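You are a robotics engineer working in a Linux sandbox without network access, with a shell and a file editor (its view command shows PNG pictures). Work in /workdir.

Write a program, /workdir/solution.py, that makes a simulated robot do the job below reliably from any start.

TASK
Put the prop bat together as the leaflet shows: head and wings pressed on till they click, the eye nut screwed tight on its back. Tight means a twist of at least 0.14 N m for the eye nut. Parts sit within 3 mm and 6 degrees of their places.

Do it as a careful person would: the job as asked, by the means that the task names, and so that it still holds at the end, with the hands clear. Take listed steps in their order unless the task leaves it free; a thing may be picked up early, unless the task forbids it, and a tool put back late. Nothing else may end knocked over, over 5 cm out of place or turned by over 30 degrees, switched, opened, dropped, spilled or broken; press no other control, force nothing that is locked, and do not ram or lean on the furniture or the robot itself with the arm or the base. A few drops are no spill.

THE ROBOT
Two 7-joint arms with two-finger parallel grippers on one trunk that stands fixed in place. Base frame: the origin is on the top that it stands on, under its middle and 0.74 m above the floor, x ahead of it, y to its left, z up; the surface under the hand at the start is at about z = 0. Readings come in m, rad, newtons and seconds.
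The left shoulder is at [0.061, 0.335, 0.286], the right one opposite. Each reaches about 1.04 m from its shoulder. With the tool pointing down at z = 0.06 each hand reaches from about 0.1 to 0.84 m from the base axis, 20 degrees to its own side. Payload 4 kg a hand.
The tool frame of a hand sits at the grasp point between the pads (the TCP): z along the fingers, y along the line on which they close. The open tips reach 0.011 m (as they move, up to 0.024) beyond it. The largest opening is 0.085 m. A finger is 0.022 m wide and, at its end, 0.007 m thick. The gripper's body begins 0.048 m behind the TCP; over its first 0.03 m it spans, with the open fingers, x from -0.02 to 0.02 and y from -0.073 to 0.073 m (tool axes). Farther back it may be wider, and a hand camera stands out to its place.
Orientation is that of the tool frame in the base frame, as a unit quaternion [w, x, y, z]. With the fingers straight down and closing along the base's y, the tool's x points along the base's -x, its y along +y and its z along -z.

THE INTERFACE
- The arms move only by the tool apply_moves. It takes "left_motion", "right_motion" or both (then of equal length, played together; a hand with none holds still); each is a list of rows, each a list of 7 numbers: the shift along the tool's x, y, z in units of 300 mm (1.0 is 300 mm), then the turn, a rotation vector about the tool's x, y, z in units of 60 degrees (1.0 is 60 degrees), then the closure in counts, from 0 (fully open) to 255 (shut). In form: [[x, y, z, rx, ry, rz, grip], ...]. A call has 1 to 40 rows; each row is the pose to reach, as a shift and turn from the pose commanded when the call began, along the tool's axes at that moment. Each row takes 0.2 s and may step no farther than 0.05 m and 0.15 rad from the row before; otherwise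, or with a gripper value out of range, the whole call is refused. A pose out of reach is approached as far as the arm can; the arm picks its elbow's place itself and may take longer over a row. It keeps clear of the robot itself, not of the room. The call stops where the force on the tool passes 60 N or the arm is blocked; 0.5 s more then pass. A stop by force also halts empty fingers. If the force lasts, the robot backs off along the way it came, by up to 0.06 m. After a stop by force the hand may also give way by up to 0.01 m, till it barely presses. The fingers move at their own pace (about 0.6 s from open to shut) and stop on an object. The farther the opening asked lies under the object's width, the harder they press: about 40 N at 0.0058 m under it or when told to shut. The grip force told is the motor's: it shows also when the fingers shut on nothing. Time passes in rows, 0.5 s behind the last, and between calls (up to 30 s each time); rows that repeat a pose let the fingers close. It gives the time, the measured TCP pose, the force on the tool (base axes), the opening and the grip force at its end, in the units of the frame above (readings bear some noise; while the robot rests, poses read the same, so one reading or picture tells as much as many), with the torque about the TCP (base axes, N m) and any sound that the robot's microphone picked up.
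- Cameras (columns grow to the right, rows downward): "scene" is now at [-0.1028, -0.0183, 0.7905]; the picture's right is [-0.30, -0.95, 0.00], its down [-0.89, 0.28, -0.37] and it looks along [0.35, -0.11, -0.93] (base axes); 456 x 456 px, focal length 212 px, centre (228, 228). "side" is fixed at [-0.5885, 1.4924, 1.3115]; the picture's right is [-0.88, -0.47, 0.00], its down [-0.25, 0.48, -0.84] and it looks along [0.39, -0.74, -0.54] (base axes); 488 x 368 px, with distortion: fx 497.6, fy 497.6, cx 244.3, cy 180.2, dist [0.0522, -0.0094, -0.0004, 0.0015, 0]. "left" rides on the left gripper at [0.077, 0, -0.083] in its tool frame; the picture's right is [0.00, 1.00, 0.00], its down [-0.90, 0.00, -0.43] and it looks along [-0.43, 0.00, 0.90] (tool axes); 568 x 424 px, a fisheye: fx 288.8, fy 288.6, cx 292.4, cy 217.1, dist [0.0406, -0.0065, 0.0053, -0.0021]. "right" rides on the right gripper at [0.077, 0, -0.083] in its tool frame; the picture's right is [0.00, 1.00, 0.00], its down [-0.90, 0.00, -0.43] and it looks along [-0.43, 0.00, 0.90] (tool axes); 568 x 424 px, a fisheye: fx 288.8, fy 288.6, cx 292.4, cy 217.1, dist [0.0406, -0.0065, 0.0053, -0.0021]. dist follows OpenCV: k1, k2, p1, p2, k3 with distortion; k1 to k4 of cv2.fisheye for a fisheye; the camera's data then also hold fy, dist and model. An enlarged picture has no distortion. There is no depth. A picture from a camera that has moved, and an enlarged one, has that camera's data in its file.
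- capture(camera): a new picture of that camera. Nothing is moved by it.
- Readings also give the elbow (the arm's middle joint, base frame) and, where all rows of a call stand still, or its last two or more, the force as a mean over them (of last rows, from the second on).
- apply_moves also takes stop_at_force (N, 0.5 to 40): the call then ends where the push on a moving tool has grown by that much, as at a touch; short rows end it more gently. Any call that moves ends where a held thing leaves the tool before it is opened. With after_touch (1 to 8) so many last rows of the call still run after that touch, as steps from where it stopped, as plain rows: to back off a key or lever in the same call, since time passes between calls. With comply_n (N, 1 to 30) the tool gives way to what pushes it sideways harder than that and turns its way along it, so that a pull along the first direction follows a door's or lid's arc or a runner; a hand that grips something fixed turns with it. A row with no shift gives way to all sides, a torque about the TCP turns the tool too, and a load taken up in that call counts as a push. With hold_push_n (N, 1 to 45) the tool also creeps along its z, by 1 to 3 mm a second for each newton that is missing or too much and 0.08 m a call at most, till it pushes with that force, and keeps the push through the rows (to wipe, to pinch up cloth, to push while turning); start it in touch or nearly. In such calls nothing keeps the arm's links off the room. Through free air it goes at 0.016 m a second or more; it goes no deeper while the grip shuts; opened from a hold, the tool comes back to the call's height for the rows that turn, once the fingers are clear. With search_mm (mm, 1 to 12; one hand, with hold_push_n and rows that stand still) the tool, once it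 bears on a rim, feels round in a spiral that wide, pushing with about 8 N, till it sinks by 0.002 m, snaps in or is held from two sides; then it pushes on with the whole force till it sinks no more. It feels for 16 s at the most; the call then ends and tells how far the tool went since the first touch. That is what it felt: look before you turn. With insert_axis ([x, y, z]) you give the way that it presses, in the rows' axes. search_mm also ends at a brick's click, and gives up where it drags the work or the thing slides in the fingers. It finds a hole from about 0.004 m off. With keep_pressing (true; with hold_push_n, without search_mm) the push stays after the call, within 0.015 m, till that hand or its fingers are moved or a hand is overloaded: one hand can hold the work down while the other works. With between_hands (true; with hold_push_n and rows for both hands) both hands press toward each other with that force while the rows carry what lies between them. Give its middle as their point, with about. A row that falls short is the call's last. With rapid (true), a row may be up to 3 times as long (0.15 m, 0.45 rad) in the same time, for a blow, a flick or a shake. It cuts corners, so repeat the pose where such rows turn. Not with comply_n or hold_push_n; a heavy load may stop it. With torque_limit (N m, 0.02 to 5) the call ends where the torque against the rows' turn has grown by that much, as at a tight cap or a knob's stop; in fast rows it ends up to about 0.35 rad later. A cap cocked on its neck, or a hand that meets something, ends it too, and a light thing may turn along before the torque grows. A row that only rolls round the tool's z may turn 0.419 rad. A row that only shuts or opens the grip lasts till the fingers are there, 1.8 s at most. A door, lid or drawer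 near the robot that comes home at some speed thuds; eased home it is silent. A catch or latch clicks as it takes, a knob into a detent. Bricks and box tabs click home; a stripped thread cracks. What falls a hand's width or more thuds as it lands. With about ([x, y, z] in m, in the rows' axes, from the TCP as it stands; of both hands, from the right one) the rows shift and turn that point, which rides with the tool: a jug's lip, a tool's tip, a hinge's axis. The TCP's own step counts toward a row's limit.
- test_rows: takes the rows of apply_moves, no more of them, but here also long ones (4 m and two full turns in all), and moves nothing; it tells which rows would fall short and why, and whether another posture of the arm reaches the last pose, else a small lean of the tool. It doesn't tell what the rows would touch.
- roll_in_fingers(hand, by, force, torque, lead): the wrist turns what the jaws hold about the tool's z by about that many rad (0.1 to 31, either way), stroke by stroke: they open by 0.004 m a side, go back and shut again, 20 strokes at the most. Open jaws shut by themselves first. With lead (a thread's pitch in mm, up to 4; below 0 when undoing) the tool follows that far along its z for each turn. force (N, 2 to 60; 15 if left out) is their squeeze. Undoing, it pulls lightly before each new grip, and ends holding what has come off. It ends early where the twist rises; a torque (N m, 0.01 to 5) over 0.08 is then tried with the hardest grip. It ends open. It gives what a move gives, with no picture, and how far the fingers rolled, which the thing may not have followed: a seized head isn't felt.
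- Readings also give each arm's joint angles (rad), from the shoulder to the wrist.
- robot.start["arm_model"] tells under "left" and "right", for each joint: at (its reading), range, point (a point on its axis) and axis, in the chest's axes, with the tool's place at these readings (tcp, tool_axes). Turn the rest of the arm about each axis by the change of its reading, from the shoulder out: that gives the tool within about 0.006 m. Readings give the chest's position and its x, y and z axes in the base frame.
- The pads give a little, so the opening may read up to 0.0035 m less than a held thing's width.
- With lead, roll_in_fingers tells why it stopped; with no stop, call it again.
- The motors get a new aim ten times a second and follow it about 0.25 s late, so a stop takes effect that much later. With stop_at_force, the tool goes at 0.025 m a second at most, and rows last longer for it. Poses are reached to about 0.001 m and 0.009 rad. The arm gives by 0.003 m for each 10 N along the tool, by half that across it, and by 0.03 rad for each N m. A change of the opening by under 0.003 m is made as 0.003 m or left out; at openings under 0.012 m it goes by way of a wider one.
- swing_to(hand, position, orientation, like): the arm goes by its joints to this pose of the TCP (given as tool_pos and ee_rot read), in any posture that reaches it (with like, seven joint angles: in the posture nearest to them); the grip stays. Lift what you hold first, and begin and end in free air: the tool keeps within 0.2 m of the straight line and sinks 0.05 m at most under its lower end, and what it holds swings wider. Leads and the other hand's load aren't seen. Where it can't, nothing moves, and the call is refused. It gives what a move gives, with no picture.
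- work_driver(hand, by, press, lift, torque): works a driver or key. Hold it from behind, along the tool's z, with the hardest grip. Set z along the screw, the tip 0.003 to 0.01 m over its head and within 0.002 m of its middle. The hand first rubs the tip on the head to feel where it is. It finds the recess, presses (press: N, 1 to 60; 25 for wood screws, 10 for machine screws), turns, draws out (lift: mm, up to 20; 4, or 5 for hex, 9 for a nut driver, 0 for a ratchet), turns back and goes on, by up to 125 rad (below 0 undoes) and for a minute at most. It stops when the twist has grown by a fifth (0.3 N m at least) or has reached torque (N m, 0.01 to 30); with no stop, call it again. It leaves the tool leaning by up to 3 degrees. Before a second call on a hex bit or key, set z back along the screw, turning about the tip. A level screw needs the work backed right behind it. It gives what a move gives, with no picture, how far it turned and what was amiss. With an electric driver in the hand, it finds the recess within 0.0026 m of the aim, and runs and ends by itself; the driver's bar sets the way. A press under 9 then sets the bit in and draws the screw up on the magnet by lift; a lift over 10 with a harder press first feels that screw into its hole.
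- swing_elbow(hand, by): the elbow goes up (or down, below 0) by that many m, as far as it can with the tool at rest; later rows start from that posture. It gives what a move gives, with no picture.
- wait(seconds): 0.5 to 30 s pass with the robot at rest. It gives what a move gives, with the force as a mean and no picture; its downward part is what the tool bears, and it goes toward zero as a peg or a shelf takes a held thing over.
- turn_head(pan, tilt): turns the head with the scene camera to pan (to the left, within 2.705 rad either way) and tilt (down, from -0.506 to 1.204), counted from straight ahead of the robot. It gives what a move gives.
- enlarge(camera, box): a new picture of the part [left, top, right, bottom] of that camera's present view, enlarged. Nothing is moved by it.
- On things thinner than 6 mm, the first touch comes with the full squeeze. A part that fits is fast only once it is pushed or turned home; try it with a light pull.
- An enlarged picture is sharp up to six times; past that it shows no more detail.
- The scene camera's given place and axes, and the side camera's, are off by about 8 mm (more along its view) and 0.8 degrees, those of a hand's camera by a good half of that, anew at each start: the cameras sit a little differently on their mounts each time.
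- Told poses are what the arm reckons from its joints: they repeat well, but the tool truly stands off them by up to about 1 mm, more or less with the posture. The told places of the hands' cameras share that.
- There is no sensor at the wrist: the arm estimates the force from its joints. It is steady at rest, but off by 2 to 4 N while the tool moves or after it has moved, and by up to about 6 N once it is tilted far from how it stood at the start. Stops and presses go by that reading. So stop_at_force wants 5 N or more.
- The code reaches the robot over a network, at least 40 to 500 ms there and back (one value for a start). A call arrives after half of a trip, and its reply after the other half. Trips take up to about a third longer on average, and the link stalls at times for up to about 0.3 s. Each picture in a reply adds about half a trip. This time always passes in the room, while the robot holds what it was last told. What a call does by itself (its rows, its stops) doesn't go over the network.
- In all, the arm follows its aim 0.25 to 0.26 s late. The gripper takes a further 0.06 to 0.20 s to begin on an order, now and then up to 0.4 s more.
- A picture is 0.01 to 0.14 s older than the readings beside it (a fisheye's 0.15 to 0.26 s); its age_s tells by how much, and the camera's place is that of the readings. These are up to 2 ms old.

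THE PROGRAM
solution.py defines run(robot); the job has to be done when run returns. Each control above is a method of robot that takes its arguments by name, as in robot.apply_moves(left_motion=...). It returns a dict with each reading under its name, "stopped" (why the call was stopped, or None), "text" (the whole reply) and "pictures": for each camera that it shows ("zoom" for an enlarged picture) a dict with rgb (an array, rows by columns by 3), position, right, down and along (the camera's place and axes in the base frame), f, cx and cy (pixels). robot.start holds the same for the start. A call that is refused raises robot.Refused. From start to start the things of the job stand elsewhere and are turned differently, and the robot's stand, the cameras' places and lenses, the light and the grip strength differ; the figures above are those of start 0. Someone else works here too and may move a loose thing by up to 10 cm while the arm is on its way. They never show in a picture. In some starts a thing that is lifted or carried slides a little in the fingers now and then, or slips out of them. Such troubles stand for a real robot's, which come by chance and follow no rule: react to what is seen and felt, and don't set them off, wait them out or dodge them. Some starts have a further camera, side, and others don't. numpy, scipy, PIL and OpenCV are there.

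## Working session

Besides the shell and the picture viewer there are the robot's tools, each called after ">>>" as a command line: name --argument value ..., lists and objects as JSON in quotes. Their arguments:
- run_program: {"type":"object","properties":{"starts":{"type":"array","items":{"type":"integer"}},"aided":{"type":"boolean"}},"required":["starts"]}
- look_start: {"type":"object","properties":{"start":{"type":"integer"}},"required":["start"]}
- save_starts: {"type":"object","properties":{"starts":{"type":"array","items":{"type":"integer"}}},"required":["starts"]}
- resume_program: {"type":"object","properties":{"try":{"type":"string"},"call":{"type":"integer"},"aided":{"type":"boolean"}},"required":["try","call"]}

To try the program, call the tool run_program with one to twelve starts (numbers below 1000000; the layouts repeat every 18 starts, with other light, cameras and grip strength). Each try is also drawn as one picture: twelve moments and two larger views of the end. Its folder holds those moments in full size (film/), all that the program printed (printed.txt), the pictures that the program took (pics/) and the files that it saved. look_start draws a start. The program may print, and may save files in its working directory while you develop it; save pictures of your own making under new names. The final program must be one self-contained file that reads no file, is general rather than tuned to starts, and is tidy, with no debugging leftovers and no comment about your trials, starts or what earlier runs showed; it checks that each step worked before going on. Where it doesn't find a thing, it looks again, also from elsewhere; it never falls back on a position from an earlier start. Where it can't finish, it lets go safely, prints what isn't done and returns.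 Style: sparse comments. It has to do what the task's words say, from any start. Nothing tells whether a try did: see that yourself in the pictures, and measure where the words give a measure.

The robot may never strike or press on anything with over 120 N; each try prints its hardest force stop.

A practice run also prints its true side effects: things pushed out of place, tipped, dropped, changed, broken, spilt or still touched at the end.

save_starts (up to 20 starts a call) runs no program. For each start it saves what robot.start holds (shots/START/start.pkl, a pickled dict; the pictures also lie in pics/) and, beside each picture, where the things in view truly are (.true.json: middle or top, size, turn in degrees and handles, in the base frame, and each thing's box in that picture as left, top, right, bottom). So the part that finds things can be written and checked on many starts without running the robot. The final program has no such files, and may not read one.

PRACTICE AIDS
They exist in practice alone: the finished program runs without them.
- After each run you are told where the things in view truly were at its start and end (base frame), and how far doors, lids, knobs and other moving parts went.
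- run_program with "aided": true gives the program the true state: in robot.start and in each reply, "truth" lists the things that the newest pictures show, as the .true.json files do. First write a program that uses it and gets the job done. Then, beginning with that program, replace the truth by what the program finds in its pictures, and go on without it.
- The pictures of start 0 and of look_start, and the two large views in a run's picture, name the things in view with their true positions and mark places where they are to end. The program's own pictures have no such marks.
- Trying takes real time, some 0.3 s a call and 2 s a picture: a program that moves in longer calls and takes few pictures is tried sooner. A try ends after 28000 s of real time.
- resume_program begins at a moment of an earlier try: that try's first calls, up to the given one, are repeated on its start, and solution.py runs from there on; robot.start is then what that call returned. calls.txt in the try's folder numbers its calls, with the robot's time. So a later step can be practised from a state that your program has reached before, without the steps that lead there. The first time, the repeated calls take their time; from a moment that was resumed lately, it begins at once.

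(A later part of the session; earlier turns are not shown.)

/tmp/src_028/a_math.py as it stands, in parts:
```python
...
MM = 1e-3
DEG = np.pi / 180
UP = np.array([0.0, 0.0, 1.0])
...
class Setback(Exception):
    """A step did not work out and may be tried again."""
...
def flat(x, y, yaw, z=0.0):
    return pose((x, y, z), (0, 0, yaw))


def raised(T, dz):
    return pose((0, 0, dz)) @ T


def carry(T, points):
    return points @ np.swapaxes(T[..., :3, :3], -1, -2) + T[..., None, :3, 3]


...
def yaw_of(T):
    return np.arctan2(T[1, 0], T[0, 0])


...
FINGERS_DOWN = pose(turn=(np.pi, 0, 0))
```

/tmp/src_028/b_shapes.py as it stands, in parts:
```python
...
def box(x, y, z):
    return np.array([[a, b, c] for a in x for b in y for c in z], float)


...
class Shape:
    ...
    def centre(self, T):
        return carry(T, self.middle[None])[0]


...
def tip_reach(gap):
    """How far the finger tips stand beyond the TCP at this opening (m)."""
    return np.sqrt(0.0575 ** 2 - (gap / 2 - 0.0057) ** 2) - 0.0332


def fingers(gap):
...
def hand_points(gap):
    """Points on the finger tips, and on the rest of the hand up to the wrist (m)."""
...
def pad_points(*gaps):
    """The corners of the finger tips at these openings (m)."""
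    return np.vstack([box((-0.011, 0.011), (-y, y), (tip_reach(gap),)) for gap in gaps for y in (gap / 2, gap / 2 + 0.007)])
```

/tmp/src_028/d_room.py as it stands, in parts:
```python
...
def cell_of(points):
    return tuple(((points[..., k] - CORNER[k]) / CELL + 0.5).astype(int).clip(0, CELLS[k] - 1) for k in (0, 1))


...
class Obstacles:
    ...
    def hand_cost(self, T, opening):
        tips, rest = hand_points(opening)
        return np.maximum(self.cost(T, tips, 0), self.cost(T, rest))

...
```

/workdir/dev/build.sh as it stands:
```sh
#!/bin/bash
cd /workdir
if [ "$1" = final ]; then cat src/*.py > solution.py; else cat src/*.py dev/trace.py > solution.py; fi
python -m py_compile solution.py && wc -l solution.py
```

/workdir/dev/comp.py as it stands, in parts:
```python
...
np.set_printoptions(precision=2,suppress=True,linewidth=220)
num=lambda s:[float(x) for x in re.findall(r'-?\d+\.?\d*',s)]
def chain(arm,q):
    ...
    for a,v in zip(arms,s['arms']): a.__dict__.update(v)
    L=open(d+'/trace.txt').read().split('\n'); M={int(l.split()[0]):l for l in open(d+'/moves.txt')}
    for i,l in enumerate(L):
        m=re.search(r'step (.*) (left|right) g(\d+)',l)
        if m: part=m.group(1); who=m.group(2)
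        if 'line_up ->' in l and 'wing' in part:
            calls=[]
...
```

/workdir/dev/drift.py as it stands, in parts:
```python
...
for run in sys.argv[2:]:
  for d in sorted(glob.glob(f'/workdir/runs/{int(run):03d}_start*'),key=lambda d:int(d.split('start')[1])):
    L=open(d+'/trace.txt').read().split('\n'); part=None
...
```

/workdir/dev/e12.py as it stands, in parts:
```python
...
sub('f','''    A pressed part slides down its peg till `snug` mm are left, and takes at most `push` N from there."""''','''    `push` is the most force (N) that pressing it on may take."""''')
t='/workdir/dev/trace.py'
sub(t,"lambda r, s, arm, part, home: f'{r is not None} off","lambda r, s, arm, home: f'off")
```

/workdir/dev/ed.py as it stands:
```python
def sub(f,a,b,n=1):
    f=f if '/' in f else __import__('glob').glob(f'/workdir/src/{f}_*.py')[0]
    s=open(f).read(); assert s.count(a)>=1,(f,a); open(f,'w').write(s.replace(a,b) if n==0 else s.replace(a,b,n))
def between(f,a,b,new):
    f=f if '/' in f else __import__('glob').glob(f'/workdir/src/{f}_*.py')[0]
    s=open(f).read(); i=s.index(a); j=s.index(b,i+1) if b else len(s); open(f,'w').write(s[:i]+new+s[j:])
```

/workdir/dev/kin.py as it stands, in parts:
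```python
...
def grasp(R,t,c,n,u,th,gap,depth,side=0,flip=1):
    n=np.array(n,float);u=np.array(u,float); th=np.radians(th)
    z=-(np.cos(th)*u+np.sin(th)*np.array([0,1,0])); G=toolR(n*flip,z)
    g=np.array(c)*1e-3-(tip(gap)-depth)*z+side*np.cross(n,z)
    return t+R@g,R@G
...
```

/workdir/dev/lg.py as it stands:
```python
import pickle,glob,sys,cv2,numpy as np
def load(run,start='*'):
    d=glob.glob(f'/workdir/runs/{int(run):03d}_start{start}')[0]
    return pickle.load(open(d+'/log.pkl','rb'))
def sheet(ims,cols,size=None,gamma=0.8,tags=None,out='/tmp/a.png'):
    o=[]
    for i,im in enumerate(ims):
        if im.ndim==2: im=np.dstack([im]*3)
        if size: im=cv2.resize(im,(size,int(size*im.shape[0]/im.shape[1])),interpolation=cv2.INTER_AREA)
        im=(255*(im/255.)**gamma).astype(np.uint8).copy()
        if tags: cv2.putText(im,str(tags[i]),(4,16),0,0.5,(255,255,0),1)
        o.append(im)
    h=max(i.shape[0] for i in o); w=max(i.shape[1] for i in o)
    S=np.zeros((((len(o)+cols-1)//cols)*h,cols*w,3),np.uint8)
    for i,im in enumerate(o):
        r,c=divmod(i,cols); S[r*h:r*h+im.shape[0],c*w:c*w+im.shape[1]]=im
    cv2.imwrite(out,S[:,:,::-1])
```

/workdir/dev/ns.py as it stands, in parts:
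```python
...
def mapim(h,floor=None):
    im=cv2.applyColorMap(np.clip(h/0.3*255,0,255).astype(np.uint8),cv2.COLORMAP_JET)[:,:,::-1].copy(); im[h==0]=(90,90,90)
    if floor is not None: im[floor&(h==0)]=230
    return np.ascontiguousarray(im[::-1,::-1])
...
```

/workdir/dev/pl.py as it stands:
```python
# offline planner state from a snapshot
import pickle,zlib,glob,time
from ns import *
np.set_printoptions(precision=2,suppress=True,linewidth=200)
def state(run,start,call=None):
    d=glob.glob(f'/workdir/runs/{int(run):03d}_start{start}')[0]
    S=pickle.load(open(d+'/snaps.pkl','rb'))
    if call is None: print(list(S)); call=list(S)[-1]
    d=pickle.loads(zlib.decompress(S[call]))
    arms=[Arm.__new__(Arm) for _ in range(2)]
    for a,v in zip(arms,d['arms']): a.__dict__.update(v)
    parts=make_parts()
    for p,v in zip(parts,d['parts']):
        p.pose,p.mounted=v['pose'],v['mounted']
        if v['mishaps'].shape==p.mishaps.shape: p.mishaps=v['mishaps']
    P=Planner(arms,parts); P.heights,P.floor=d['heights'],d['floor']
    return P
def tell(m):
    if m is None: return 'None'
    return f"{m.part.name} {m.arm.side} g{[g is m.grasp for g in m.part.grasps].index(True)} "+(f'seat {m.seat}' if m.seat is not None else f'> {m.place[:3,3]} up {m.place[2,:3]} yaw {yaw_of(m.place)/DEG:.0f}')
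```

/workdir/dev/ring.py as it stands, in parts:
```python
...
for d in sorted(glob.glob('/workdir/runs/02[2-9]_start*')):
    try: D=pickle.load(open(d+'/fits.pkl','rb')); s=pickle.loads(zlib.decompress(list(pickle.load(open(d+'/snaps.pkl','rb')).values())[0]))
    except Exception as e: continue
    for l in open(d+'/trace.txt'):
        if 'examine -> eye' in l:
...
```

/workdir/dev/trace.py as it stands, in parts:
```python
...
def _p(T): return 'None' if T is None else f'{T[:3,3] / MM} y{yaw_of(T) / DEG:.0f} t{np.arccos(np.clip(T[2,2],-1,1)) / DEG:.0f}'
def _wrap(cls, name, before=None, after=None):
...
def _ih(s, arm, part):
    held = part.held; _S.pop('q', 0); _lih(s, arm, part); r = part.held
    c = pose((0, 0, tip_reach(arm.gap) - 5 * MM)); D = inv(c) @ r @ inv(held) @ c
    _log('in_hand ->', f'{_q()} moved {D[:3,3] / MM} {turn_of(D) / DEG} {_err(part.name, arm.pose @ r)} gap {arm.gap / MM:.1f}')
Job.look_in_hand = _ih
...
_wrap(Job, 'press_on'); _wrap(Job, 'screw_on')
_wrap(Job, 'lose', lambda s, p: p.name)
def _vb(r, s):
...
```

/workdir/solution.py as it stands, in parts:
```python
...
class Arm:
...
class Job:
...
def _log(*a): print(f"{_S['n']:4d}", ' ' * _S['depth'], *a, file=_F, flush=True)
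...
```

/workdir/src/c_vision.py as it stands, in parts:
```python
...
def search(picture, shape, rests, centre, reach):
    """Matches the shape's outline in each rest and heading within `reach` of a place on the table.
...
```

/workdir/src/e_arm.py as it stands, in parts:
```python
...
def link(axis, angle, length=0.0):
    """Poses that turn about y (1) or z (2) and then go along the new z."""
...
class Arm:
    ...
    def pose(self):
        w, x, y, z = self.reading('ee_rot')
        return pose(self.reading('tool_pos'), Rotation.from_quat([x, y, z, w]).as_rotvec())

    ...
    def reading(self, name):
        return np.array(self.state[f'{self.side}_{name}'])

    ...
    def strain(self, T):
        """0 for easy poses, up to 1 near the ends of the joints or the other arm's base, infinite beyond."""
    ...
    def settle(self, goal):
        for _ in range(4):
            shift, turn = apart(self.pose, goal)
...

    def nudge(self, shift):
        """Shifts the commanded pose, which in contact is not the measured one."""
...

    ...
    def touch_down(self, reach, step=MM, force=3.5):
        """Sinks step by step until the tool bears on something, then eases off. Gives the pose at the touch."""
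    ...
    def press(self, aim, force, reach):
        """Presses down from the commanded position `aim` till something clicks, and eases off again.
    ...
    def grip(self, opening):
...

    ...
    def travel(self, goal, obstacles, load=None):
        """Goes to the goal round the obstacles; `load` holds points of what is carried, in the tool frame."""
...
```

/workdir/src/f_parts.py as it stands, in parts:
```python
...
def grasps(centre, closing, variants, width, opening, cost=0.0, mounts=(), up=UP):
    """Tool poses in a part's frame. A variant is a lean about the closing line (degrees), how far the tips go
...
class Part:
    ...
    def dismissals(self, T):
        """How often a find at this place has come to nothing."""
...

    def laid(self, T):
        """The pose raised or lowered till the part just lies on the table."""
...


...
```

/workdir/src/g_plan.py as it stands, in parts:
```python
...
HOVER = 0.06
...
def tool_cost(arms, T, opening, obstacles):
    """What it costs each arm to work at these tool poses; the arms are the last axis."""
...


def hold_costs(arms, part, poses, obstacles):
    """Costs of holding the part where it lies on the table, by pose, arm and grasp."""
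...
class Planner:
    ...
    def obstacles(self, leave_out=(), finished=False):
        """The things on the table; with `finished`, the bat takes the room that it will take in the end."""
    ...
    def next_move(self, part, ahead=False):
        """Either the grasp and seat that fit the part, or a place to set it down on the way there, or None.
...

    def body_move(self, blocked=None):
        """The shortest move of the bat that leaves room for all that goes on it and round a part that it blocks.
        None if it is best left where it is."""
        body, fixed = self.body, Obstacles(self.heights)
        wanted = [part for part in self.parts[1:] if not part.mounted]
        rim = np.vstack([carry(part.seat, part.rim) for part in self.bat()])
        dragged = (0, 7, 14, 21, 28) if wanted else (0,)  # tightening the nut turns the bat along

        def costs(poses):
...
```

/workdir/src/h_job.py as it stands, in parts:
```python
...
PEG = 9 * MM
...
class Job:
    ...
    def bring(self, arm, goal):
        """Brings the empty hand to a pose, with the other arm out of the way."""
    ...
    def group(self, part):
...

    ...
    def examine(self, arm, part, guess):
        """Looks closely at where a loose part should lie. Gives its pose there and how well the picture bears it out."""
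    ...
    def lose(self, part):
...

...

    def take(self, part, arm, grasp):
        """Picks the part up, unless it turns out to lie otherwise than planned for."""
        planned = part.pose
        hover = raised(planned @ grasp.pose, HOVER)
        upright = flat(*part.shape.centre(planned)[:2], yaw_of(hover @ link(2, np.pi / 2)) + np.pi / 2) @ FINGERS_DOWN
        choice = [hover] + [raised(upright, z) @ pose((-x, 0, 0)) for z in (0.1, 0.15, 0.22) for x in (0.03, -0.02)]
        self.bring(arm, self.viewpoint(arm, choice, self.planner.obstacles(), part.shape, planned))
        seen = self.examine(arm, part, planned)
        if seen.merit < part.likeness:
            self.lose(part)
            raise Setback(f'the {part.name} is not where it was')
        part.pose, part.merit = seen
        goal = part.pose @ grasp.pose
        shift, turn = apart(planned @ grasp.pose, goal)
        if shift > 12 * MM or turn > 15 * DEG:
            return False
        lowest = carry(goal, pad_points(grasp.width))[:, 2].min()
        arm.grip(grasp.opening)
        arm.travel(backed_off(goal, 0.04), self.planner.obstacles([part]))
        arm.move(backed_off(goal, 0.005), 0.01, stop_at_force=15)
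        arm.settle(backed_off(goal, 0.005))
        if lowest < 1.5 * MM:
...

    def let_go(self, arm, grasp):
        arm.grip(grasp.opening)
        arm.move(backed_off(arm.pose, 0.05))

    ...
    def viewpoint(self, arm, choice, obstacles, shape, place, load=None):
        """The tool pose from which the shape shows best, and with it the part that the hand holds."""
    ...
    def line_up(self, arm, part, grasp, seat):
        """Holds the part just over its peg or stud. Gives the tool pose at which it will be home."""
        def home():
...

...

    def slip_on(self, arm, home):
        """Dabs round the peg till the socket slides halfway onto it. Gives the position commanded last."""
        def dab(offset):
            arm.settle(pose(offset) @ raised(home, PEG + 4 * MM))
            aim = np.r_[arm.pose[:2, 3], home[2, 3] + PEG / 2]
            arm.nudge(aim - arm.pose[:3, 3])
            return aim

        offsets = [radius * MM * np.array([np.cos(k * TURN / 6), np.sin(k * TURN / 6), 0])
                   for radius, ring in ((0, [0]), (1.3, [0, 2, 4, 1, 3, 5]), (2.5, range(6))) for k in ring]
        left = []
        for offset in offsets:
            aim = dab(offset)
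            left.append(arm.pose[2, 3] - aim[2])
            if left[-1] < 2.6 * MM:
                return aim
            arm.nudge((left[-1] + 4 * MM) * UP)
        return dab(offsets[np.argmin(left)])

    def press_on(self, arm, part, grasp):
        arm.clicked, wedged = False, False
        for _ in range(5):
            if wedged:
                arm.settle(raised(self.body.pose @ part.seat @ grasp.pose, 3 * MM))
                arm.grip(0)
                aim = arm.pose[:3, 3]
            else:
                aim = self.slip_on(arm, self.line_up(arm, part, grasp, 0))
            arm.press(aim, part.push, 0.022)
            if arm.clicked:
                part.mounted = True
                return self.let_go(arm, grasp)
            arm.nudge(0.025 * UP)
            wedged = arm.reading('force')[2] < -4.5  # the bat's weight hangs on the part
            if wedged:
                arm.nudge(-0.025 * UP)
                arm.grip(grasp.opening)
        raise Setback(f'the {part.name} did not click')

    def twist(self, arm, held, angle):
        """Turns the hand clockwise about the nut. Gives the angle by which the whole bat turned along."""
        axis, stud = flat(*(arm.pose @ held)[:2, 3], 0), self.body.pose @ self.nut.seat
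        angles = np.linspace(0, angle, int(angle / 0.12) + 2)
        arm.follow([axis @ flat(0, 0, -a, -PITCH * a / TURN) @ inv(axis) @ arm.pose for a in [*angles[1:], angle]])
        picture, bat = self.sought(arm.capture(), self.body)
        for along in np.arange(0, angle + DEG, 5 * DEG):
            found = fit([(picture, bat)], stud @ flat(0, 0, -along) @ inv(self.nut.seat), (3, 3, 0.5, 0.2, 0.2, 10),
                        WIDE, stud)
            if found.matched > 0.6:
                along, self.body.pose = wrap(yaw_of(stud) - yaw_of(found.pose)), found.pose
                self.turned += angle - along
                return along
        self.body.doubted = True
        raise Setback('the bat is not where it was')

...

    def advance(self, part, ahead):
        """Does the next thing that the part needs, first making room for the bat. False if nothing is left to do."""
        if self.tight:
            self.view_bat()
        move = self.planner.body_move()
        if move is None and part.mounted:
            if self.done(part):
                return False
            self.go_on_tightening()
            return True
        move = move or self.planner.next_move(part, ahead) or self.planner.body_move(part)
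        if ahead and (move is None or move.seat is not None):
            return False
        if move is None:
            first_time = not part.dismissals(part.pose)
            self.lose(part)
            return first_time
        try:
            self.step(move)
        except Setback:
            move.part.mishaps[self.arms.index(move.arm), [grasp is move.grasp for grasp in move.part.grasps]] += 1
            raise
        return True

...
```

```bash
cd /workdir/dev && cat > bias.py <<'EOF'
from ns import *
import re,pickle,zlib
np.set_printoptions(precision=1,suppress=True,linewidth=220)
num=lambda s:[float(x) for x in re.findall(r'-?\d+\.?\d*',s)]
R={}
for run in sys.argv[1:]:
  for d in sorted(glob.glob(f'/workdir/runs/{int(run):03d}_start*')):
    S=pickle.load(open(d+'/snaps.pkl','rb'))
    L=open(d+'/trace.txt').read().split('\n'); M={int(l.split()[0]):l for l in open(d+'/moves.txt')}
    g=lambda n,k,c=3:np.array(num(M[n].split(f' {k} ')[1])[:c])
    for i,l in enumerate(L):
        m=re.search(r'step (.*) (left|right) g(\d+)',l)
        if m: part=m.group(1); who=m.group(2)[0]; gi=int(m.group(3)); yaw=yaw_of(pickle.loads(zlib.decompress(S[int(l.split()[0])]))['parts'][0]['pose'])
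        if 'in_hand ->' in l: ih=l
        if 'line_up ->' in l and part!='eye nut':
            n0=int(l.split()[0]); home=g(n0,'p')-num(l.split(' off ')[1])[:3]; dabs=0
            for j in range(i+1,len(L)):
                if 'snap' in L[j]:
                    n=int(L[j].split()[0]); e=flat(0,0,-yaw)[:3,:3]@(g(n+1,'p')-home)
                    R.setdefault((part,gi),[]).append(e)
                    if part=='head': print(d[-11:].replace('start',''),who,gi,dabs,e,re.sub(r' +',' ',ih.split(' q ')[1])[:70],'|',l.split(' q ')[1][:20],g(n,'q',7)[2::2])
                    break
                if 'slip_on' in L[j]: dabs=(j-i)//2; continue
                if 'nudge' not in L[j]: break
for k,v in sorted(R.items()): print(k,len(v),np.mean(v,0),np.std(v,0))
EOF
python bias.py 24 25 28 29
```

```text
/024_1 r 0 0 [ 0.1 -0.6 -0.6] 1.00/0.79 moved [-0.5 0.1 -0.3] [ 0.1 -0.2 0. ] err [ 0.9 0.2 -0.5] ya | 0.97/1.00 body err [ [-0.2  0.3  1.8]
024_10 r 0 0 [-0.5 -0.5  0.3] 1.00/0.79 moved [0. 0.1 0.1] [-0.3 -0.1 0.2] err [-0.5 -0.3 -0.1] yaw  | 0.96/1.00 body err [ [ 0.1 -0.4  0.8]
/024_3 l 0 0 [-0.6  0.9 -0.6] 1.00/0.63 moved [-0.7 0.1 -3. ] [ -7.3 -10.4 3.2] err [ 0.3 0.3 -0.4]  | 0.98/1.00 body err [ [-0.   0.6 -0.9]
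/024_7 l 1 0 [ 0.2  1.5 -0.3] 1.00/0.79 moved [-0.2 -0.1 -0.2] [-0.1 -0.2 0.2] err [ 0.3 0.1 -0.5] y | 0.98/0.97 body err [ [-0.5  0.6  2.1]
/024_9 l 0 0 [ 0.3 -0.1 -0.4] 1.00/0.80 moved [-0.3 0.1 0. ] [ 0.4 -0.2 0.1] err [ 0.3 -0.1 0.1] yaw | 0.98/0.97 body err [ [-0.2  0.2 -1.5]
/025_0 l 0 0 [-0.4  0.6 -0.7] 1.00/0.79 moved [-0.7 0.1 0.4] [ 0.6 -0.4 0.3] err [ 0.1 -0.1 -0.4] ya | 0.97/1.00 body err [ [ 0.   0.2 -0.9]
025_11 r 1 0 [-0.6 -1.3 -0.6] 0.99/0.78 moved [-0.3 0.1 0.6] [-0.4 -0.2 -0.1] err [-0.1 -1. -1.4] ya | 0.98/0.90 body err [ [-0.6  0.8 -0.7]
025_12 l 0 0 [-0.6  0.6  0.1] 1.00/0.79 moved [-0.4 -0. 0.4] [ 0.3 -0. -0. ] err [0.6 0. 0.1] yaw 0. | 0.98/0.97 body err [ [-0.3  0.6 -0.4]
025_14 l 0 0 [ 0.3  0.1 -0.1] 1.00/0.80 moved [-0.6 0. 0.4] [ 0.2 -0.5 0.3] err [-0.1 0.3 -1.5] yaw  | 0.95/1.00 body err [ [-0.   0.3 -1.2]
025_15 l 0 0 [ 0.3  0.3 -0.6] 0.99/0.79 moved [-0.1 0.1 0. ] [-0.4 -0.3 0.1] err [0.6 0.1 0.2] yaw - | 0.98/0.92 body err [ [-0.6  0.9 -0.5]
025_16 l 0 0 [-0.4  0.2 -0.2] 1.00/0.51 moved [-0.2 0.1 0.4] [ 0. -0.4 -0. ] err [-0.2 0.2 -0.2] yaw | 0.97/0.95 body err [ [-0.6  0.6 -1.2]
/025_2 r 0 0 [ 0.4 -0.2 -0.3] 1.00/0.79 moved [0.5 0. 0.1] [ 0.3 -0.2 0.1] err [-0.5 0.2 -0.1] yaw - | 0.98/1.00 body err [ [-0.2 -0.2  1. ]
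/025_4 r 0 0 [ 0.3  0.7 -0.5] 1.00/0.80 moved [-0.1 -0.1 0.2] [ 0.8 -0.1 0.2] err [-0.3 0.5 -0.1] ya | 0.97/0.93 body err [ [ 0.2 -0.3  1.2]
/025_6 r 0 0 [-0.4  0.  -0.8] 1.00/0.79 moved [0.3 0. 0.2] [-0. -0.3 -0.2] err [0.3 0.5 0.2] yaw 0.6 | 0.99/0.94 body err [ [ 0.2 -0.4  1.2]
/025_8 r 0 0 [ 0.  -0.1 -0.5] 0.99/0.80 moved [0.4 0.1 0.3] [-0. -0.1 -0. ] err [ 0.4 -1.4 -0.8] yaw | 0.95/0.94 body err [ [-0.4  0.3  1.4]
028_13 l 0 1 [-0.2  0.1 -0.2] 1.00/0.80 moved [-0.4 0.1 0.3] [ 0.1 -0.3 0.2] err [ 0.4 0. -0.3] yaw  | 0.99/1.00 0.99/1.00  [-0.4  0.5 -0.9]
028_15 l 1 1 [-0.5  1.  -0.1] 1.00/0.79 moved [-0.2 0. -0.7] [-0.1 -0.4 -0.1] err [ 0.1 0.4 -0.3] ya | 0.99/0.74 0.99/0.75  [-0.3  0.4  2. ]
028_16 l 0 1 [-0.7 -0.2 -0.6] 1.00/0.49 moved [-0.5 0.1 0.6] [ 0.6 -0.6 0.5] err [-0.3 0.1 -0.4] yaw | 0.98/0.95 0.98/0.95  [-0.4  0.5 -1.1]
028_17 l 0 3 [-0.6 -1.  -0.7] 1.00/0.65 moved [-0.7 0. -2.9] [ -7.1 -10.6 3. ] err [ 0.7 0.2 -0.6] y | 0.98/0.96 0.98/0.96  [-0.4  1.2 -1.1]
/028_2 l 0 1 [ 0.5 -0.3  0.1] 1.00/0.79 moved [0.1 0.1 0.2] [ 0.5 -0.2 0.2] err [0.4 0.3 0.5] yaw -1 | 0.99/0.95 0.99/0.95  [-0.1 -0.1 -2.1]
/028_5 r 0 1 [-0.5  0.  -0.5] 0.99/0.78 moved [-0.4 -0. 0.2] [ 0. -0.3 -0.2] err [-1.1 -0.7 -0.7] ya | 0.99/0.97 0.99/0.97  [ 0.3 -0.3  1.4]
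/028_6 r 0 1 [-0.4  0.3 -0.4] 0.99/0.79 moved [-0.2 -0. -0.1] [-0.7 -0.1 -0.2] err [-0.1 0.7 -0.1] y | 0.99/0.96 0.99/0.96  [ 0.4 -0.5  1.3]
/028_8 l 1 1 [-0.1 -1.1  0.3] 1.00/0.76 moved [-0. 0.1 0.2] [ 0.1 -0.4 0.1] err [-0.4 0.4 0.3] yaw - | 0.99/0.96 0.99/0.96  [-0.2 -0.1  0.5]
029_11 r 1 7 [-1.8  0.9 -0.8] 1.00/0.54 moved [ 1.4 -0.3 -2.2] [ 8.9 -3.6 2.6] err [-0. -0.4 -1.8] y | 0.99/0.95 0.99/0.96  [-0.4  0.9 -0.9]
029_15 l 0 1 [-0.4  0.3 -0.2] 0.38/0.58 1.00/0.57 moved [-2.4 0.4 -3. ] [-13.4 1.5 5.9] err [ 0.5 -0 | 0.98/0.95 0.98/0.95  [-0.5  1.  -0.8]
029_17 l 0 3 [-0.1 -1.6 -1.1] 1.00/0.79 moved [-0.1 -0.1 0.6] [ 0.6 -0.1 0.2] err [ 1.3 0.9 -0.5] ya | 0.98/0.96 0.98/0.96  [-0.6  0.8 -0.6]
/029_6 r 0 1 [-0.7 -0.4 -0.7] 0.99/0.79 moved [-0.1 0. 0.3] [-0.1 -0.2 -0.1] err [ 0.6 0.5 -0.3] yaw | 0.98/0.96 0.98/0.96  [ 0.3 -0.4  1.2]
/029_8 l 1 1 [-0.6  0.2  0. ] 1.00/0.74 moved [-0.7 0.1 0. ] [-0.1 -0.4 0. ] err [-0.9 0.1 -0.5] yaw | 0.98/0.94 0.98/0.94  [-0.2 -0.2  0.7]
('head', 0) 22 [-0.2 -0.  -0.4] [0.4 0.6 0.3]
('head', 1) 6 [-0.6  0.2 -0.3] [0.6 1.1 0.4]
('left wing', 0) 14 [-0.   0.1 -0.9] [0.3 0.6 0.6]
('left wing', 1) 4 [ 0.1 -0.1 -0. ] [0.2 0.4 0.2]
('left wing', 2) 8 [-0.3  0.2  0.1] [0.3 0.6 0.5]
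('left wing', 3) 1 [-0.2  0.5 -0.9] [0. 0. 0.]
('right wing', 0) 16 [-0.1 -0.4 -0.4] [0.3 0.6 0.4]
('right wing', 1) 4 [-0.1  0.1  0.5] [0.4 0.1 0.2]
('right wing', 2) 6 [ 0.1  0.1 -0.2] [0.4 0.3 0.2]
('right wing', 3) 1 [-0.7 -1.4 -3.4] [0. 0. 0.]
```

```bash
cd /workdir/dev && cat > /tmp/t.py <<'EOF'
from pl import *
P=state(29,0,112); head=P.parts[1]
print(head.pose, [a.shoulder for a in P.arms])
now=P.obstacles([head]); here=head.laid(head.pose)
for k,g in enumerate(head.grasps):
    T=here@g.pose
    low=carry(T,pad_points(g.width,g.opening))[:,2].min()
    if low>-MM and abs(T[2,1])<0.45 and T[2,2]<-0.4:
        tips,rest=hand_points(g.opening)
        p=carry(T,np.vstack([tips,rest])); h=P.heights[cell_of(p)]; bad=h>p[:,2]-4*MM
        print(k,T[:3,2],'strain',[round(float(a.strain(T)),2) for a in P.arms],[round(float(a.strain(raised(T,HOVER))),2) for a in P.arms],now.hand_cost(T,g.opening),(p[bad&(h>0)]/MM).round().tolist()[:2],h[bad&(h>0)][:2])
im=mapim(P.heights,P.floor); cv2.imwrite('/tmp/a.png',cv2.resize(im,None,fx=2.5,fy=2.5,interpolation=0)[:,:,::-1])
EOF
python - < /tmp/t.py; grep -h "step head" ../runs/02[45]_start0/trace.txt ../runs/0*_start18/trace.txt
```

```text
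[[ 0.4  -0.31  0.86  0.07]
 [ 0.92  0.13 -0.38  0.07]
 [ 0.01  0.94  0.33  0.01]
 [ 0.    0.    0.    1.  ]] [array([0.06, 0.33, 0.29]), array([ 0.06, -0.33,  0.29])]
2 [-0.8   0.09 -0.6 ] strain [inf, 0.38] [inf, 0.19] inf [[77.0, 35.0, 16.0], [71.0, 36.0, 25.0]] [0.11 0.11]
3 [-0.8   0.09 -0.6 ] strain [0.0, 0.0] [0.0, 0.0] inf [[71.0, 36.0, 25.0], [77.0, 35.0, 16.0]] [0.11 0.11]
4 [-0.58  0.03 -0.82] strain [inf, 0.03] [inf, 0.0] inf [[70.0, 36.0, 22.0]] [0.11]
5 [-0.58  0.03 -0.82] strain [0.01, 0.0] [0.0, 0.0] inf [[70.0, 36.0, 22.0]] [0.11]
6 [-0.33 -0.02 -0.94] strain [inf, 0.0] [0.44, 0.0] inf [[69.0, 36.0, 19.0], [75.0, 37.0, 36.0]] [0.11 0.11]
7 [-0.33 -0.02 -0.94] strain [0.42, 0.0] [0.27, 0.0] inf [[69.0, 36.0, 19.0], [75.0, 37.0, 36.0]] [0.11 0.11]
8 [-0.03 -0.07 -1.  ] strain [inf, 0.01] [0.8, 0.0] inf [[69.0, 36.0, 16.0], [70.0, 37.0, 34.0]] [0.11 0.11]
9 [-0.03 -0.07 -1.  ] strain [inf, 0.01] [0.8, 0.0] inf [[69.0, 36.0, 16.0], [70.0, 37.0, 34.0]] [0.11 0.11]
20 [-0.19  0.41 -0.89] strain [0.0, 0.54] [0.0, inf] inf [[76.0, 37.0, 1.0], [69.0, 32.0, 20.0]] [0.11 0.11]
21 [-0.19  0.41 -0.89] strain [0.0, 0.54] [0.0, 0.45] inf [[69.0, 32.0, 20.0], [76.0, 37.0, 1.0]] [0.11 0.11]
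22 [ 0.11  0.34 -0.93] strain [0.0, 0.72] [0.0, inf] inf [[76.0, 37.0, 1.0], [74.0, 31.0, 17.0]] [0.11 0.11]
23 [ 0.11  0.34 -0.93] strain [0.0, 0.72] [0.0, inf] inf [[64.0, 34.0, 17.0], [76.0, 37.0, 1.0]] [0.11 0.11]
38 [-0.17 -0.3  -0.94] strain [inf, 0.0] [inf, 0.0] inf [[77.0, 34.0, 26.0]] [0.11]
39 [-0.17 -0.3  -0.94] strain [inf, 0.0] [inf, 0.0] inf [[77.0, 34.0, 26.0]] [0.11]
  66  step head left g5 > [ 110. -100.    0.] y-90 t0
 132  step head left g0 seat 0grep: ../runs/0*_start18/trace.txt: No such file or directory
```

View /tmp/a.png

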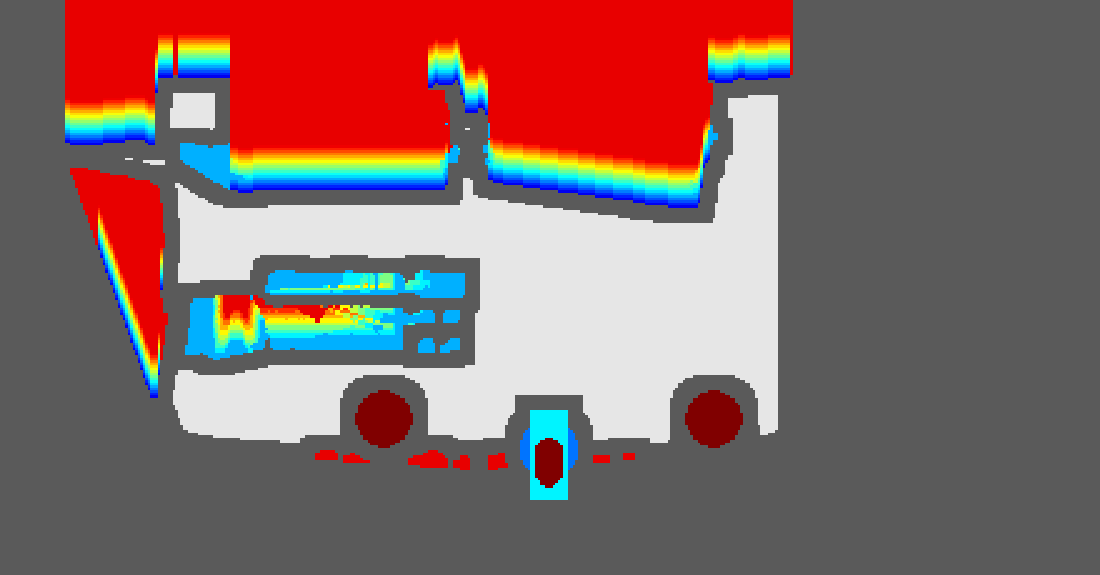

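```bash
cd /workdir/dev && grep -n "step head\|line_up\|in_hand\|take ->" ../runs/029_start11/trace.txt | sed -n 1,22p | sed -E 's/  */ /g' | cut -c1-200; python - <<'EOF'
import re
L=open('/workdir/runs/029_start11/trace.txt').read().split('\n')
print([re.search(r'pic (\d+)',l).group(1) for l in L if 'line_up' in l][:2])
EOF
```

```text
16: 51 step head left g5 > [ 310. -100. 0.] y0 t0
18: 69 take -> z 28.9 F [-0.4 0.2 1.8] gap 37.1 g 35 off [-0.3 -0. -0. ] [-0.1 0.3 0.1] q3 0.2
19: 74 in_hand -> pic 21 q 1.00/0.77 moved [-0.5 -0. 0.7] [ 0.2 -0.5 -0.2] err [-1.1 0.2 -0.2] yaw -0.3 tilt 0.8/1 gap 37.1
28: 106 take -> z 25.2 F [ 2.2 0. -0.1] gap 28.9 g 36 off [-0.8 0. -0.2] [-0.2 -0. -0.2] q3 0.0
41: 148 take -> z 25.1 F [ 0.5 -2. -1.5] gap 28.9 g 36 off [-0.1 0. 1.1] [-0.2 -0.1 0.1] q3 -0.2
42: 153 in_hand -> pic 26 q 0.84/0.70 moved [-0. -0.3 0.7] [-1.1 4.4 -0.3] err [-0.1 1.5 -0.4] yaw -175.8 tilt 4.6/0 gap 28.9
43: 162 step head right g1 seat 0
49: 177 step head right g1 seat 0
51: 193 take -> z 37.7 F [-1.7 -0.6 -1.1] gap 37.1 g 36 off [-0.7 0. 0.6] [0.4 0.1 0.1] q3 -0.0
52: 198 in_hand -> pic 31 q 1.00/0.77 moved [-0.2 0.1 -0.5] [ 3.1 -0.4 -0.3] err [ 0.8 -1.3 -1.2] yaw 0.4 tilt 3.0/4 gap 36.7
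53: 201 line_up -> pic 32 q 0.98/0.94 0.98/0.94 body err [-0. -0.3 -0. ] yaw -0.4 tilt 0.1/0 off [-0.2 0.2 13.1] home z 89.3 z 102.4 F [ 0.9 -0.7 -0.1] gap 35.5 g 35
95: 281 in_hand -> pic 33 q 1.00/0.54 moved [ 1.4 -0.3 -2.2] [ 8.9 -3.6 2.6] err [-0. -0.4 -1.8] yaw 1.7 tilt 9.4/11 gap 35.1
96: 288 line_up -> pic 34 q 0.99/0.95 0.99/0.96 body err [-0.8 -0.1 0.1] yaw 0.3 tilt 0.1/0 off [ 0.5 0.7 12.8] home z 86.6 z 99.4 F [ 0.5 -0.6 -0.3] gap 35.1 g 36
122: 357 take -> z 29.7 F [ 0.9 -0.2 -0.1] gap 16.0 g 36 off [ 0.7 0. -0.4] [0.2 0.1 0.1] q3 0.0
123: 362 in_hand -> pic 36 q 1.00/0.10 moved [-0.4 -0.1 0.3] [ 0.8 2.8 -0.5] err [ 0.2 -0.3 5.2] yaw 1.0 tilt 3.3/8 gap 16.0
124: 366 line_up -> pic 37 q 0.95/1.00 0.99/0.86 body err [-0.7 -0.2 -0.1] yaw 0.4 tilt 0.4/0 off [-0.3 0.1 13. ] home z 87.4 z 100.4 F [-0.1 -0.5 0.8] gap 16.0 g 36
144: 405 take -> z 30.1 F [1.3 0.1 0.8] gap 16.0 g 36 off [ 0.3 0. -0.1] [-0.3 0.2 0.5] q3 -0.0
151: 439 take -> z 31.0 F [0.7 0.2 2.2] gap 16.0 g 36 off [0.1 0. 1. ] [ 0.2 0. -0.2] q3 -0.1
152: 444 in_hand -> pic 42 q 0.93/0.27 moved [ 0.2 -0. 0.6] [-0.5 0.3 -0.7] err [-2. 0.9 0.4] yaw 0.1 tilt 0.9/1 gap 16.0
153: 447 line_up -> pic 43 q 0.85/0.46 0.84/0.45 0.84/0.45 0.85/0.45 0.86/0.45 0.98/0.49 body err [-1.7 0.5 0.2] yaw 0.4 tilt 0.2/0 off [ 0. 0.1 13. ] home z 89.3 z 102.3 F [-0.8 -0.6 -0.1] gap 16.0 g
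168: 481 take -> z 34.9 F [ 1.3 -0.9 0.2] gap 5.9 g 34 off [-0.1 -0. 0. ] [ 0. -0.5 -0.1] q3 0.0
184: 525 take -> z 24.1 F [-1.3 0.6 0.3] gap 28.9 g 36 off [-0.1 0. -1. ] [ 0. -0.2 0.3] q3 0.8
['32', '34']
```

```bash
cd /workdir/dev && cat > /tmp/e4.py <<'EOF'
from ed import *
between('h','    def slip_on(','    def twist(','''    def slip_on(self, arm, home):
        """Dabs round the peg till the socket slides halfway onto it. Gives the position commanded then, or None."""
        def dab(offset):
            arm.settle(pose(offset) @ raised(home, PEG + 4 * MM))
            aim = np.r_[arm.pose[:2, 3], home[2, 3] + PEG / 2]
            arm.nudge(aim - arm.pose[:3, 3])
            return aim

        lattice = sorted(box(range(-2, 3), range(-2, 3), [0]), key=lambda p: norm(p * [1.1, 1, 0]))[:21]
        offsets, left = 1.4 * MM * np.array(lattice) @ self.body.pose[:3, :3].T, []
        for offset in offsets:
            aim = dab(offset)
            left.append(arm.pose[2, 3] - aim[2])
            if left[-1] < 2.6 * MM:
                return aim
            arm.nudge((left[-1] + 4 * MM) * UP)
        return dab(offsets[np.argmin(left)]) if min(left) < np.median(left) - MM else None

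    def press_on(self, arm, part, grasp):
        arm.clicked, wedged = False, False
        for _ in range(4):
            if wedged:
                arm.settle(raised(self.body.pose @ part.seat @ grasp.pose, 3 * MM))
                arm.grip(0)
            aim = arm.pose[:3, 3] if wedged else self.slip_on(arm, self.line_up(arm, part, grasp, 0))
            if aim is not None:
                arm.press(aim, part.push, 0.022)
            if arm.clicked:
                part.mounted = True
                return self.let_go(arm, grasp)
            arm.nudge(0.025 * UP)
            wedged = arm.reading('force')[2] < -4.5  # the bat's weight hangs on the part
            if wedged:
                arm.nudge(-0.025 * UP)
                arm.grip(grasp.opening)
        raise Setback(f'the {part.name} did not click')

''')
sub('g','''    def body_move(self''','''    def drag_move(self, part):
        """The arm, tool pose and shift with which the shut fingers best pull a hemmed-in part into the open."""
        obstacles, (x, y, z) = self.obstacles([part]), part.shape.centre(part.pose)
        headings = np.arange(0, 360, 30) * DEG
        tools = np.array([flat(x, y, yaw, z) @ FINGERS_DOWN @ link(1, lean * DEG, -tip_reach(0))
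                          for yaw in headings for lean in (0, 20, -20)])
        ways = np.array([[pose(length * np.array([np.cos(a), np.sin(a), 0])) for length in (0, 0.02, 0.04)]
                         for a in headings])
        outcome = hold_costs(self.arms, part, ways[:, -1] @ part.pose, obstacles).min((1, 2)).clip(max=10)
        outcome += 30 * (obstacles.layers[1][0][cell_of(carry(ways @ part.pose, part.rim))] > 0).mean((1, 2))
        outcome += 20 * ~self.floor[cell_of(ways[:, -1, :3, 3] + [x, y, 0])]
        total = tool_cost(self.arms, ways[:, :, None] @ tools, 0, obstacles).max(1) + outcome[:, None, None]
        way, tool, arm = np.unravel_index(total.argmin(), total.shape)
        return (self.arms[arm], tools[tool], ways[way, -1, :3, 3]) if np.isfinite(total.min()) else None

    def body_move(self''')
sub('h','''    def let_go(self''','''    def drag(self, part, arm, tool, shift):
        """Pulls the part a little way along the table under the shut fingers."""
        self.approach(arm, part, tool)
        height = carry(part.pose, part.shape.points)[:, 2].max() + 5 * MM
        arm.grip(0)
        arm.travel(raised(tool, height - part.shape.centre(part.pose)[2]), self.planner.obstacles([part]))
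        arm.touch_down(height)
        for step in (-2 * MM * UP, shift, 0.04 * UP):
            arm.nudge(step)
        part.pose = pose(shift) @ part.pose

    def let_go(self''')
between('h','    def take(','''        goal = part.pose @ grasp.pose
        shift, turn''','''    def approach(self, arm, part, goal):
        """Brings the hand to where it sees the part, close to the goal, and finds the part anew."""
        hover = raised(goal, HOVER)
        upright = flat(*part.shape.centre(part.pose)[:2], yaw_of(hover @ link(2, np.pi / 2)) + np.pi / 2) @ FINGERS_DOWN
        choice = [hover] + [raised(upright, z) @ pose((-x, 0, 0)) for z in (0.1, 0.15, 0.22) for x in (0.03, -0.02)]
        self.bring(arm, self.viewpoint(arm, choice, self.planner.obstacles(), part.shape, part.pose))
        seen = self.examine(arm, part, part.pose)
        if seen.merit < part.likeness:
            self.lose(part)
            raise Setback(f'the {part.name} is not where it was')
        part.pose, part.merit = seen

    def take(self, part, arm, grasp):
        """Picks the part up, unless it turns out to lie otherwise than planned for."""
        planned = part.pose
        self.approach(arm, part, planned @ grasp.pose)
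''')
between('h','''        if move is None:
            first_time''','''        try:
            self.step(move)''','''        if move is None:
            return self.free(part)
''')
sub('h','''    def advance(self''','''    def free(self, part):
        """For a part that no grasp reaches: opens the fingers less, then looks again, then drags it out."""
        if part.grasps[0].opening > part.grasps[0].width + 6 * MM:
            part.grasps = [grasp._replace(opening=grasp.width + 5 * MM) for grasp in part.grasps]
        elif not part.dismissals(part.pose):
            self.lose(part)
        else:
            way = self.planner.drag_move(part)
            if way is None:
                return False
            self.drag(part, *way)
        return True

    def advance(self''')
sub('/workdir/dev/trace.py',"_wrap(Job, 'lose', lambda s, p: p.name)","_wrap(Job, 'lose', lambda s, p: p.name); _wrap(Job, 'free', lambda s, p: p.name); _wrap(Job, 'drag', lambda s, p, a, t, sh: f'{p.name} {a.side} {_p(t)} {sh / MM}')")
EOF
python - < /tmp/e4.py; ./build.sh; cat > /tmp/t.py <<'EOF'
from pl import *
P=state(29,0,112); head=P.parts[1]
t=time.time(); w=P.drag_move(head); print(w[0].side,w[1],w[2],time.time()-t)
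head.grasps=[g._replace(opening=g.width+5*MM) for g in head.grasps]
print(tell(P.next_move(head)))
for p in P.parts[2:]: w=P.drag_move(p); print(p.name,w[0].side,w[1][:3,2],w[2])
EOF
python - < /tmp/t.py
```

```text
1712 solution.py
right [[ 0.94  0.   -0.34  0.1 ]
 [-0.   -1.   -0.    0.07]
 [-0.34  0.   -0.94  0.04]
 [ 0.    0.    0.    1.  ]] [0.04 0.   0.  ] 0.12206172943115234
head left g5 > [ 0.15 -0.02  0.  ] up [0. 0. 1.] yaw -90
left wing left [ 0.3   0.17 -0.94] [0.04 0.   0.  ]
right wing right [-0.3  -0.17 -0.94] [0.03 0.02 0.  ]
eye nut left [ 0. -0. -1.] [0.02 0.03 0.  ]
```

```bash
cd /workdir/dev && cat > /tmp/e5.py <<'EOF'
from ed import *
sub('h','''        self.approach(arm, part, tool)
        height = carry(part.pose, part.shape.points)[:, 2].max() + 5 * MM
        arm.grip(0)
        arm.travel(raised(tool, height - part.shape.centre(part.pose)[2]), self.planner.obstacles([part]))
''','''        planned = part.shape.centre(part.pose)
        self.approach(arm, part, tool)
        height = carry(part.pose, part.shape.points)[:, 2].max() + 5 * MM
        arm.grip(0)
        arm.travel(pose(np.r_[part.shape.centre(part.pose)[:2], height] - planned) @ tool, self.planner.obstacles([part]))
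''')
EOF
python - < /tmp/e5.py; ./build.sh; cat > x_test1.py <<'EOF'

# forced drags and wedges
_work = Job.work_on
def _w(s, part, ahead=False):
    if ahead:
        try: s.drag(part, *s.planner.drag_move(part))
        except Setback as e: _log('drag setback', e)
    _work(s, part, ahead)
Job.work_on = _w
_press, _nud = Arm.press, Arm.nudge
def _pr(s, aim, force, reach):
    _S['weak'] = not _S.get('weak')
    _log('PRESS weak', _S['weak']); _press(s, aim, 9 if _S['weak'] else force, reach)
def _nu(s, shift):
    if abs(abs(shift[2]) - 0.025) < 1e-9: s.state[s.side + '_force'] = [0, 0, -6]
    else: _nud(s, shift)
Arm.press, Arm.nudge = _pr, _nu
_scr = Job.screw_on
def _stop(s, *a): raise RuntimeError('test ends')
Job.screw_on = _stop
EOF
cat x_test1.py >> ../solution.py
```

```text
1713 solution.py
```

>>> run_program --starts '[0,7]' --aided true

```text
start 0: the program ran to its end; ended at 956 s after 544 calls; force stops 0; side effects: none; picture: runs/030_start0/film.png
truly, at the start (base frame, m): bat body middle [0.372, 0.096, 0.042], turned -109.0 degrees; bat head middle [0.088, 0.071, 0.016], turned 66.0 degrees; left bat wing middle [0.212, -0.065, 0.008], turned 85.0 degrees; right bat wing middle [0.322, -0.298, 0.008], turned 179.0 degrees; eye nut middle [0.244, -0.215, 0.006], turned 155.0 degrees; small headstone middle [0.33, 0.215, 0.044], turned -90.0 degrees; bat leaflet middle [0.603, -0.097, 0.133], turned -98.0 degrees; finial middle [0.267, 0.187, 0.024], turned 90.0 degrees; finial middle [0.267, 0.245, 0.024], turned 90.0 degrees; finial middle [0.211, 0.187, 0.024], turned 90.0 degrees; finial middle [0.211, 0.245, 0.024], turned 90.0 degrees; fence leaflet middle [0.614, 0.42, 0.133], turned -90.0 degrees; fence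 cross rail middle [0.33, 0.42, 0.006], turned -90.0 degrees
truly, at the end (base frame, m): bat body middle [0.37, 0.102, 0.042], turned -40.0 degrees; bat head middle [0.413, 0.066, 0.077], turned -40.0 degrees; left bat wing middle [0.428, 0.172, 0.037], turned -24.0 degrees; right bat wing middle [0.355, -0.279, 0.008], turned 177.0 degrees; eye nut middle [0.15, -0.18, 0.018], turned -93.0 degrees; tall picket middle [0.278, 0.653, 0.089], turned -90.0 degrees; short picket middle [0.222, 0.653, 0.074], turned -90.0 degrees; tall picket middle [0.278, 0.597, 0.089], turned -90.0 degrees; short picket middle [0.222, 0.597, 0.074], turned -90.0 degrees
the head is not where it was
the left wing did not click
Not done: left wing, right wing, eye nut

start 7: the program ran to its end; ended at 1011 s after 498 calls; force stops 0; side effects: none; picture: runs/030_start7/film.png
truly, at the start (base frame, m): bat body middle [0.351, -0.086, 0.042], turned -83.0 degrees; bat head middle [0.372, 0.059, 0.016], turned 174.0 degrees; left bat wing middle [0.186, -0.155, 0.008], turned -180.0 degrees; right bat wing middle [0.348, 0.193, 0.008], turned 92.0 degrees; eye nut middle [0.301, 0.077, 0.006], turned 175.0 degrees; small headstone middle [0.33, 0.315, 0.044], turned -90.0 degrees; bat leaflet middle [0.578, 0.067, 0.133], turned -87.0 degrees; finial middle [0.267, 0.287, 0.024], turned 90.0 degrees; finial middle [0.267, 0.345, 0.024], turned 90.0 degrees; finial middle [0.211, 0.287, 0.024], turned 90.0 degrees; finial middle [0.211, 0.345, 0.024], turned 90.0 degrees; fence leaflet middle [0.613, 0.52, 0.133], turned -90.0 degrees; fence cross rail middle [0.33, 0.52, 0.006], turned -90.0 degrees
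truly, at the end (base frame, m): bat body middle [0.366, -0.073, 0.042], turned -115.0 degrees; bat head middle [0.316, -0.156, 0.019], turned -120.0 degrees; left bat wing middle [0.186, -0.192, 0.008], turned -180.0 degrees; right bat wing middle [0.311, 0.193, 0.008], turned 92.0 degrees; eye nut middle [0.15, 0.14, 0.018], turned -94.0 degrees; tall picket middle [0.278, 0.753, 0.089], turned -90.0 degrees; tall picket middle [0.278, 0.697, 0.089], turned -90.0 degrees; short picket middle [0.222, 0.753, 0.074], turned -90.0 degrees; short picket middle [0.222, 0.697, 0.074], turned -90.0 degrees
the eye nut is not where it was
the head did not click
Not done: head, left wing, right wing, eye nut
```

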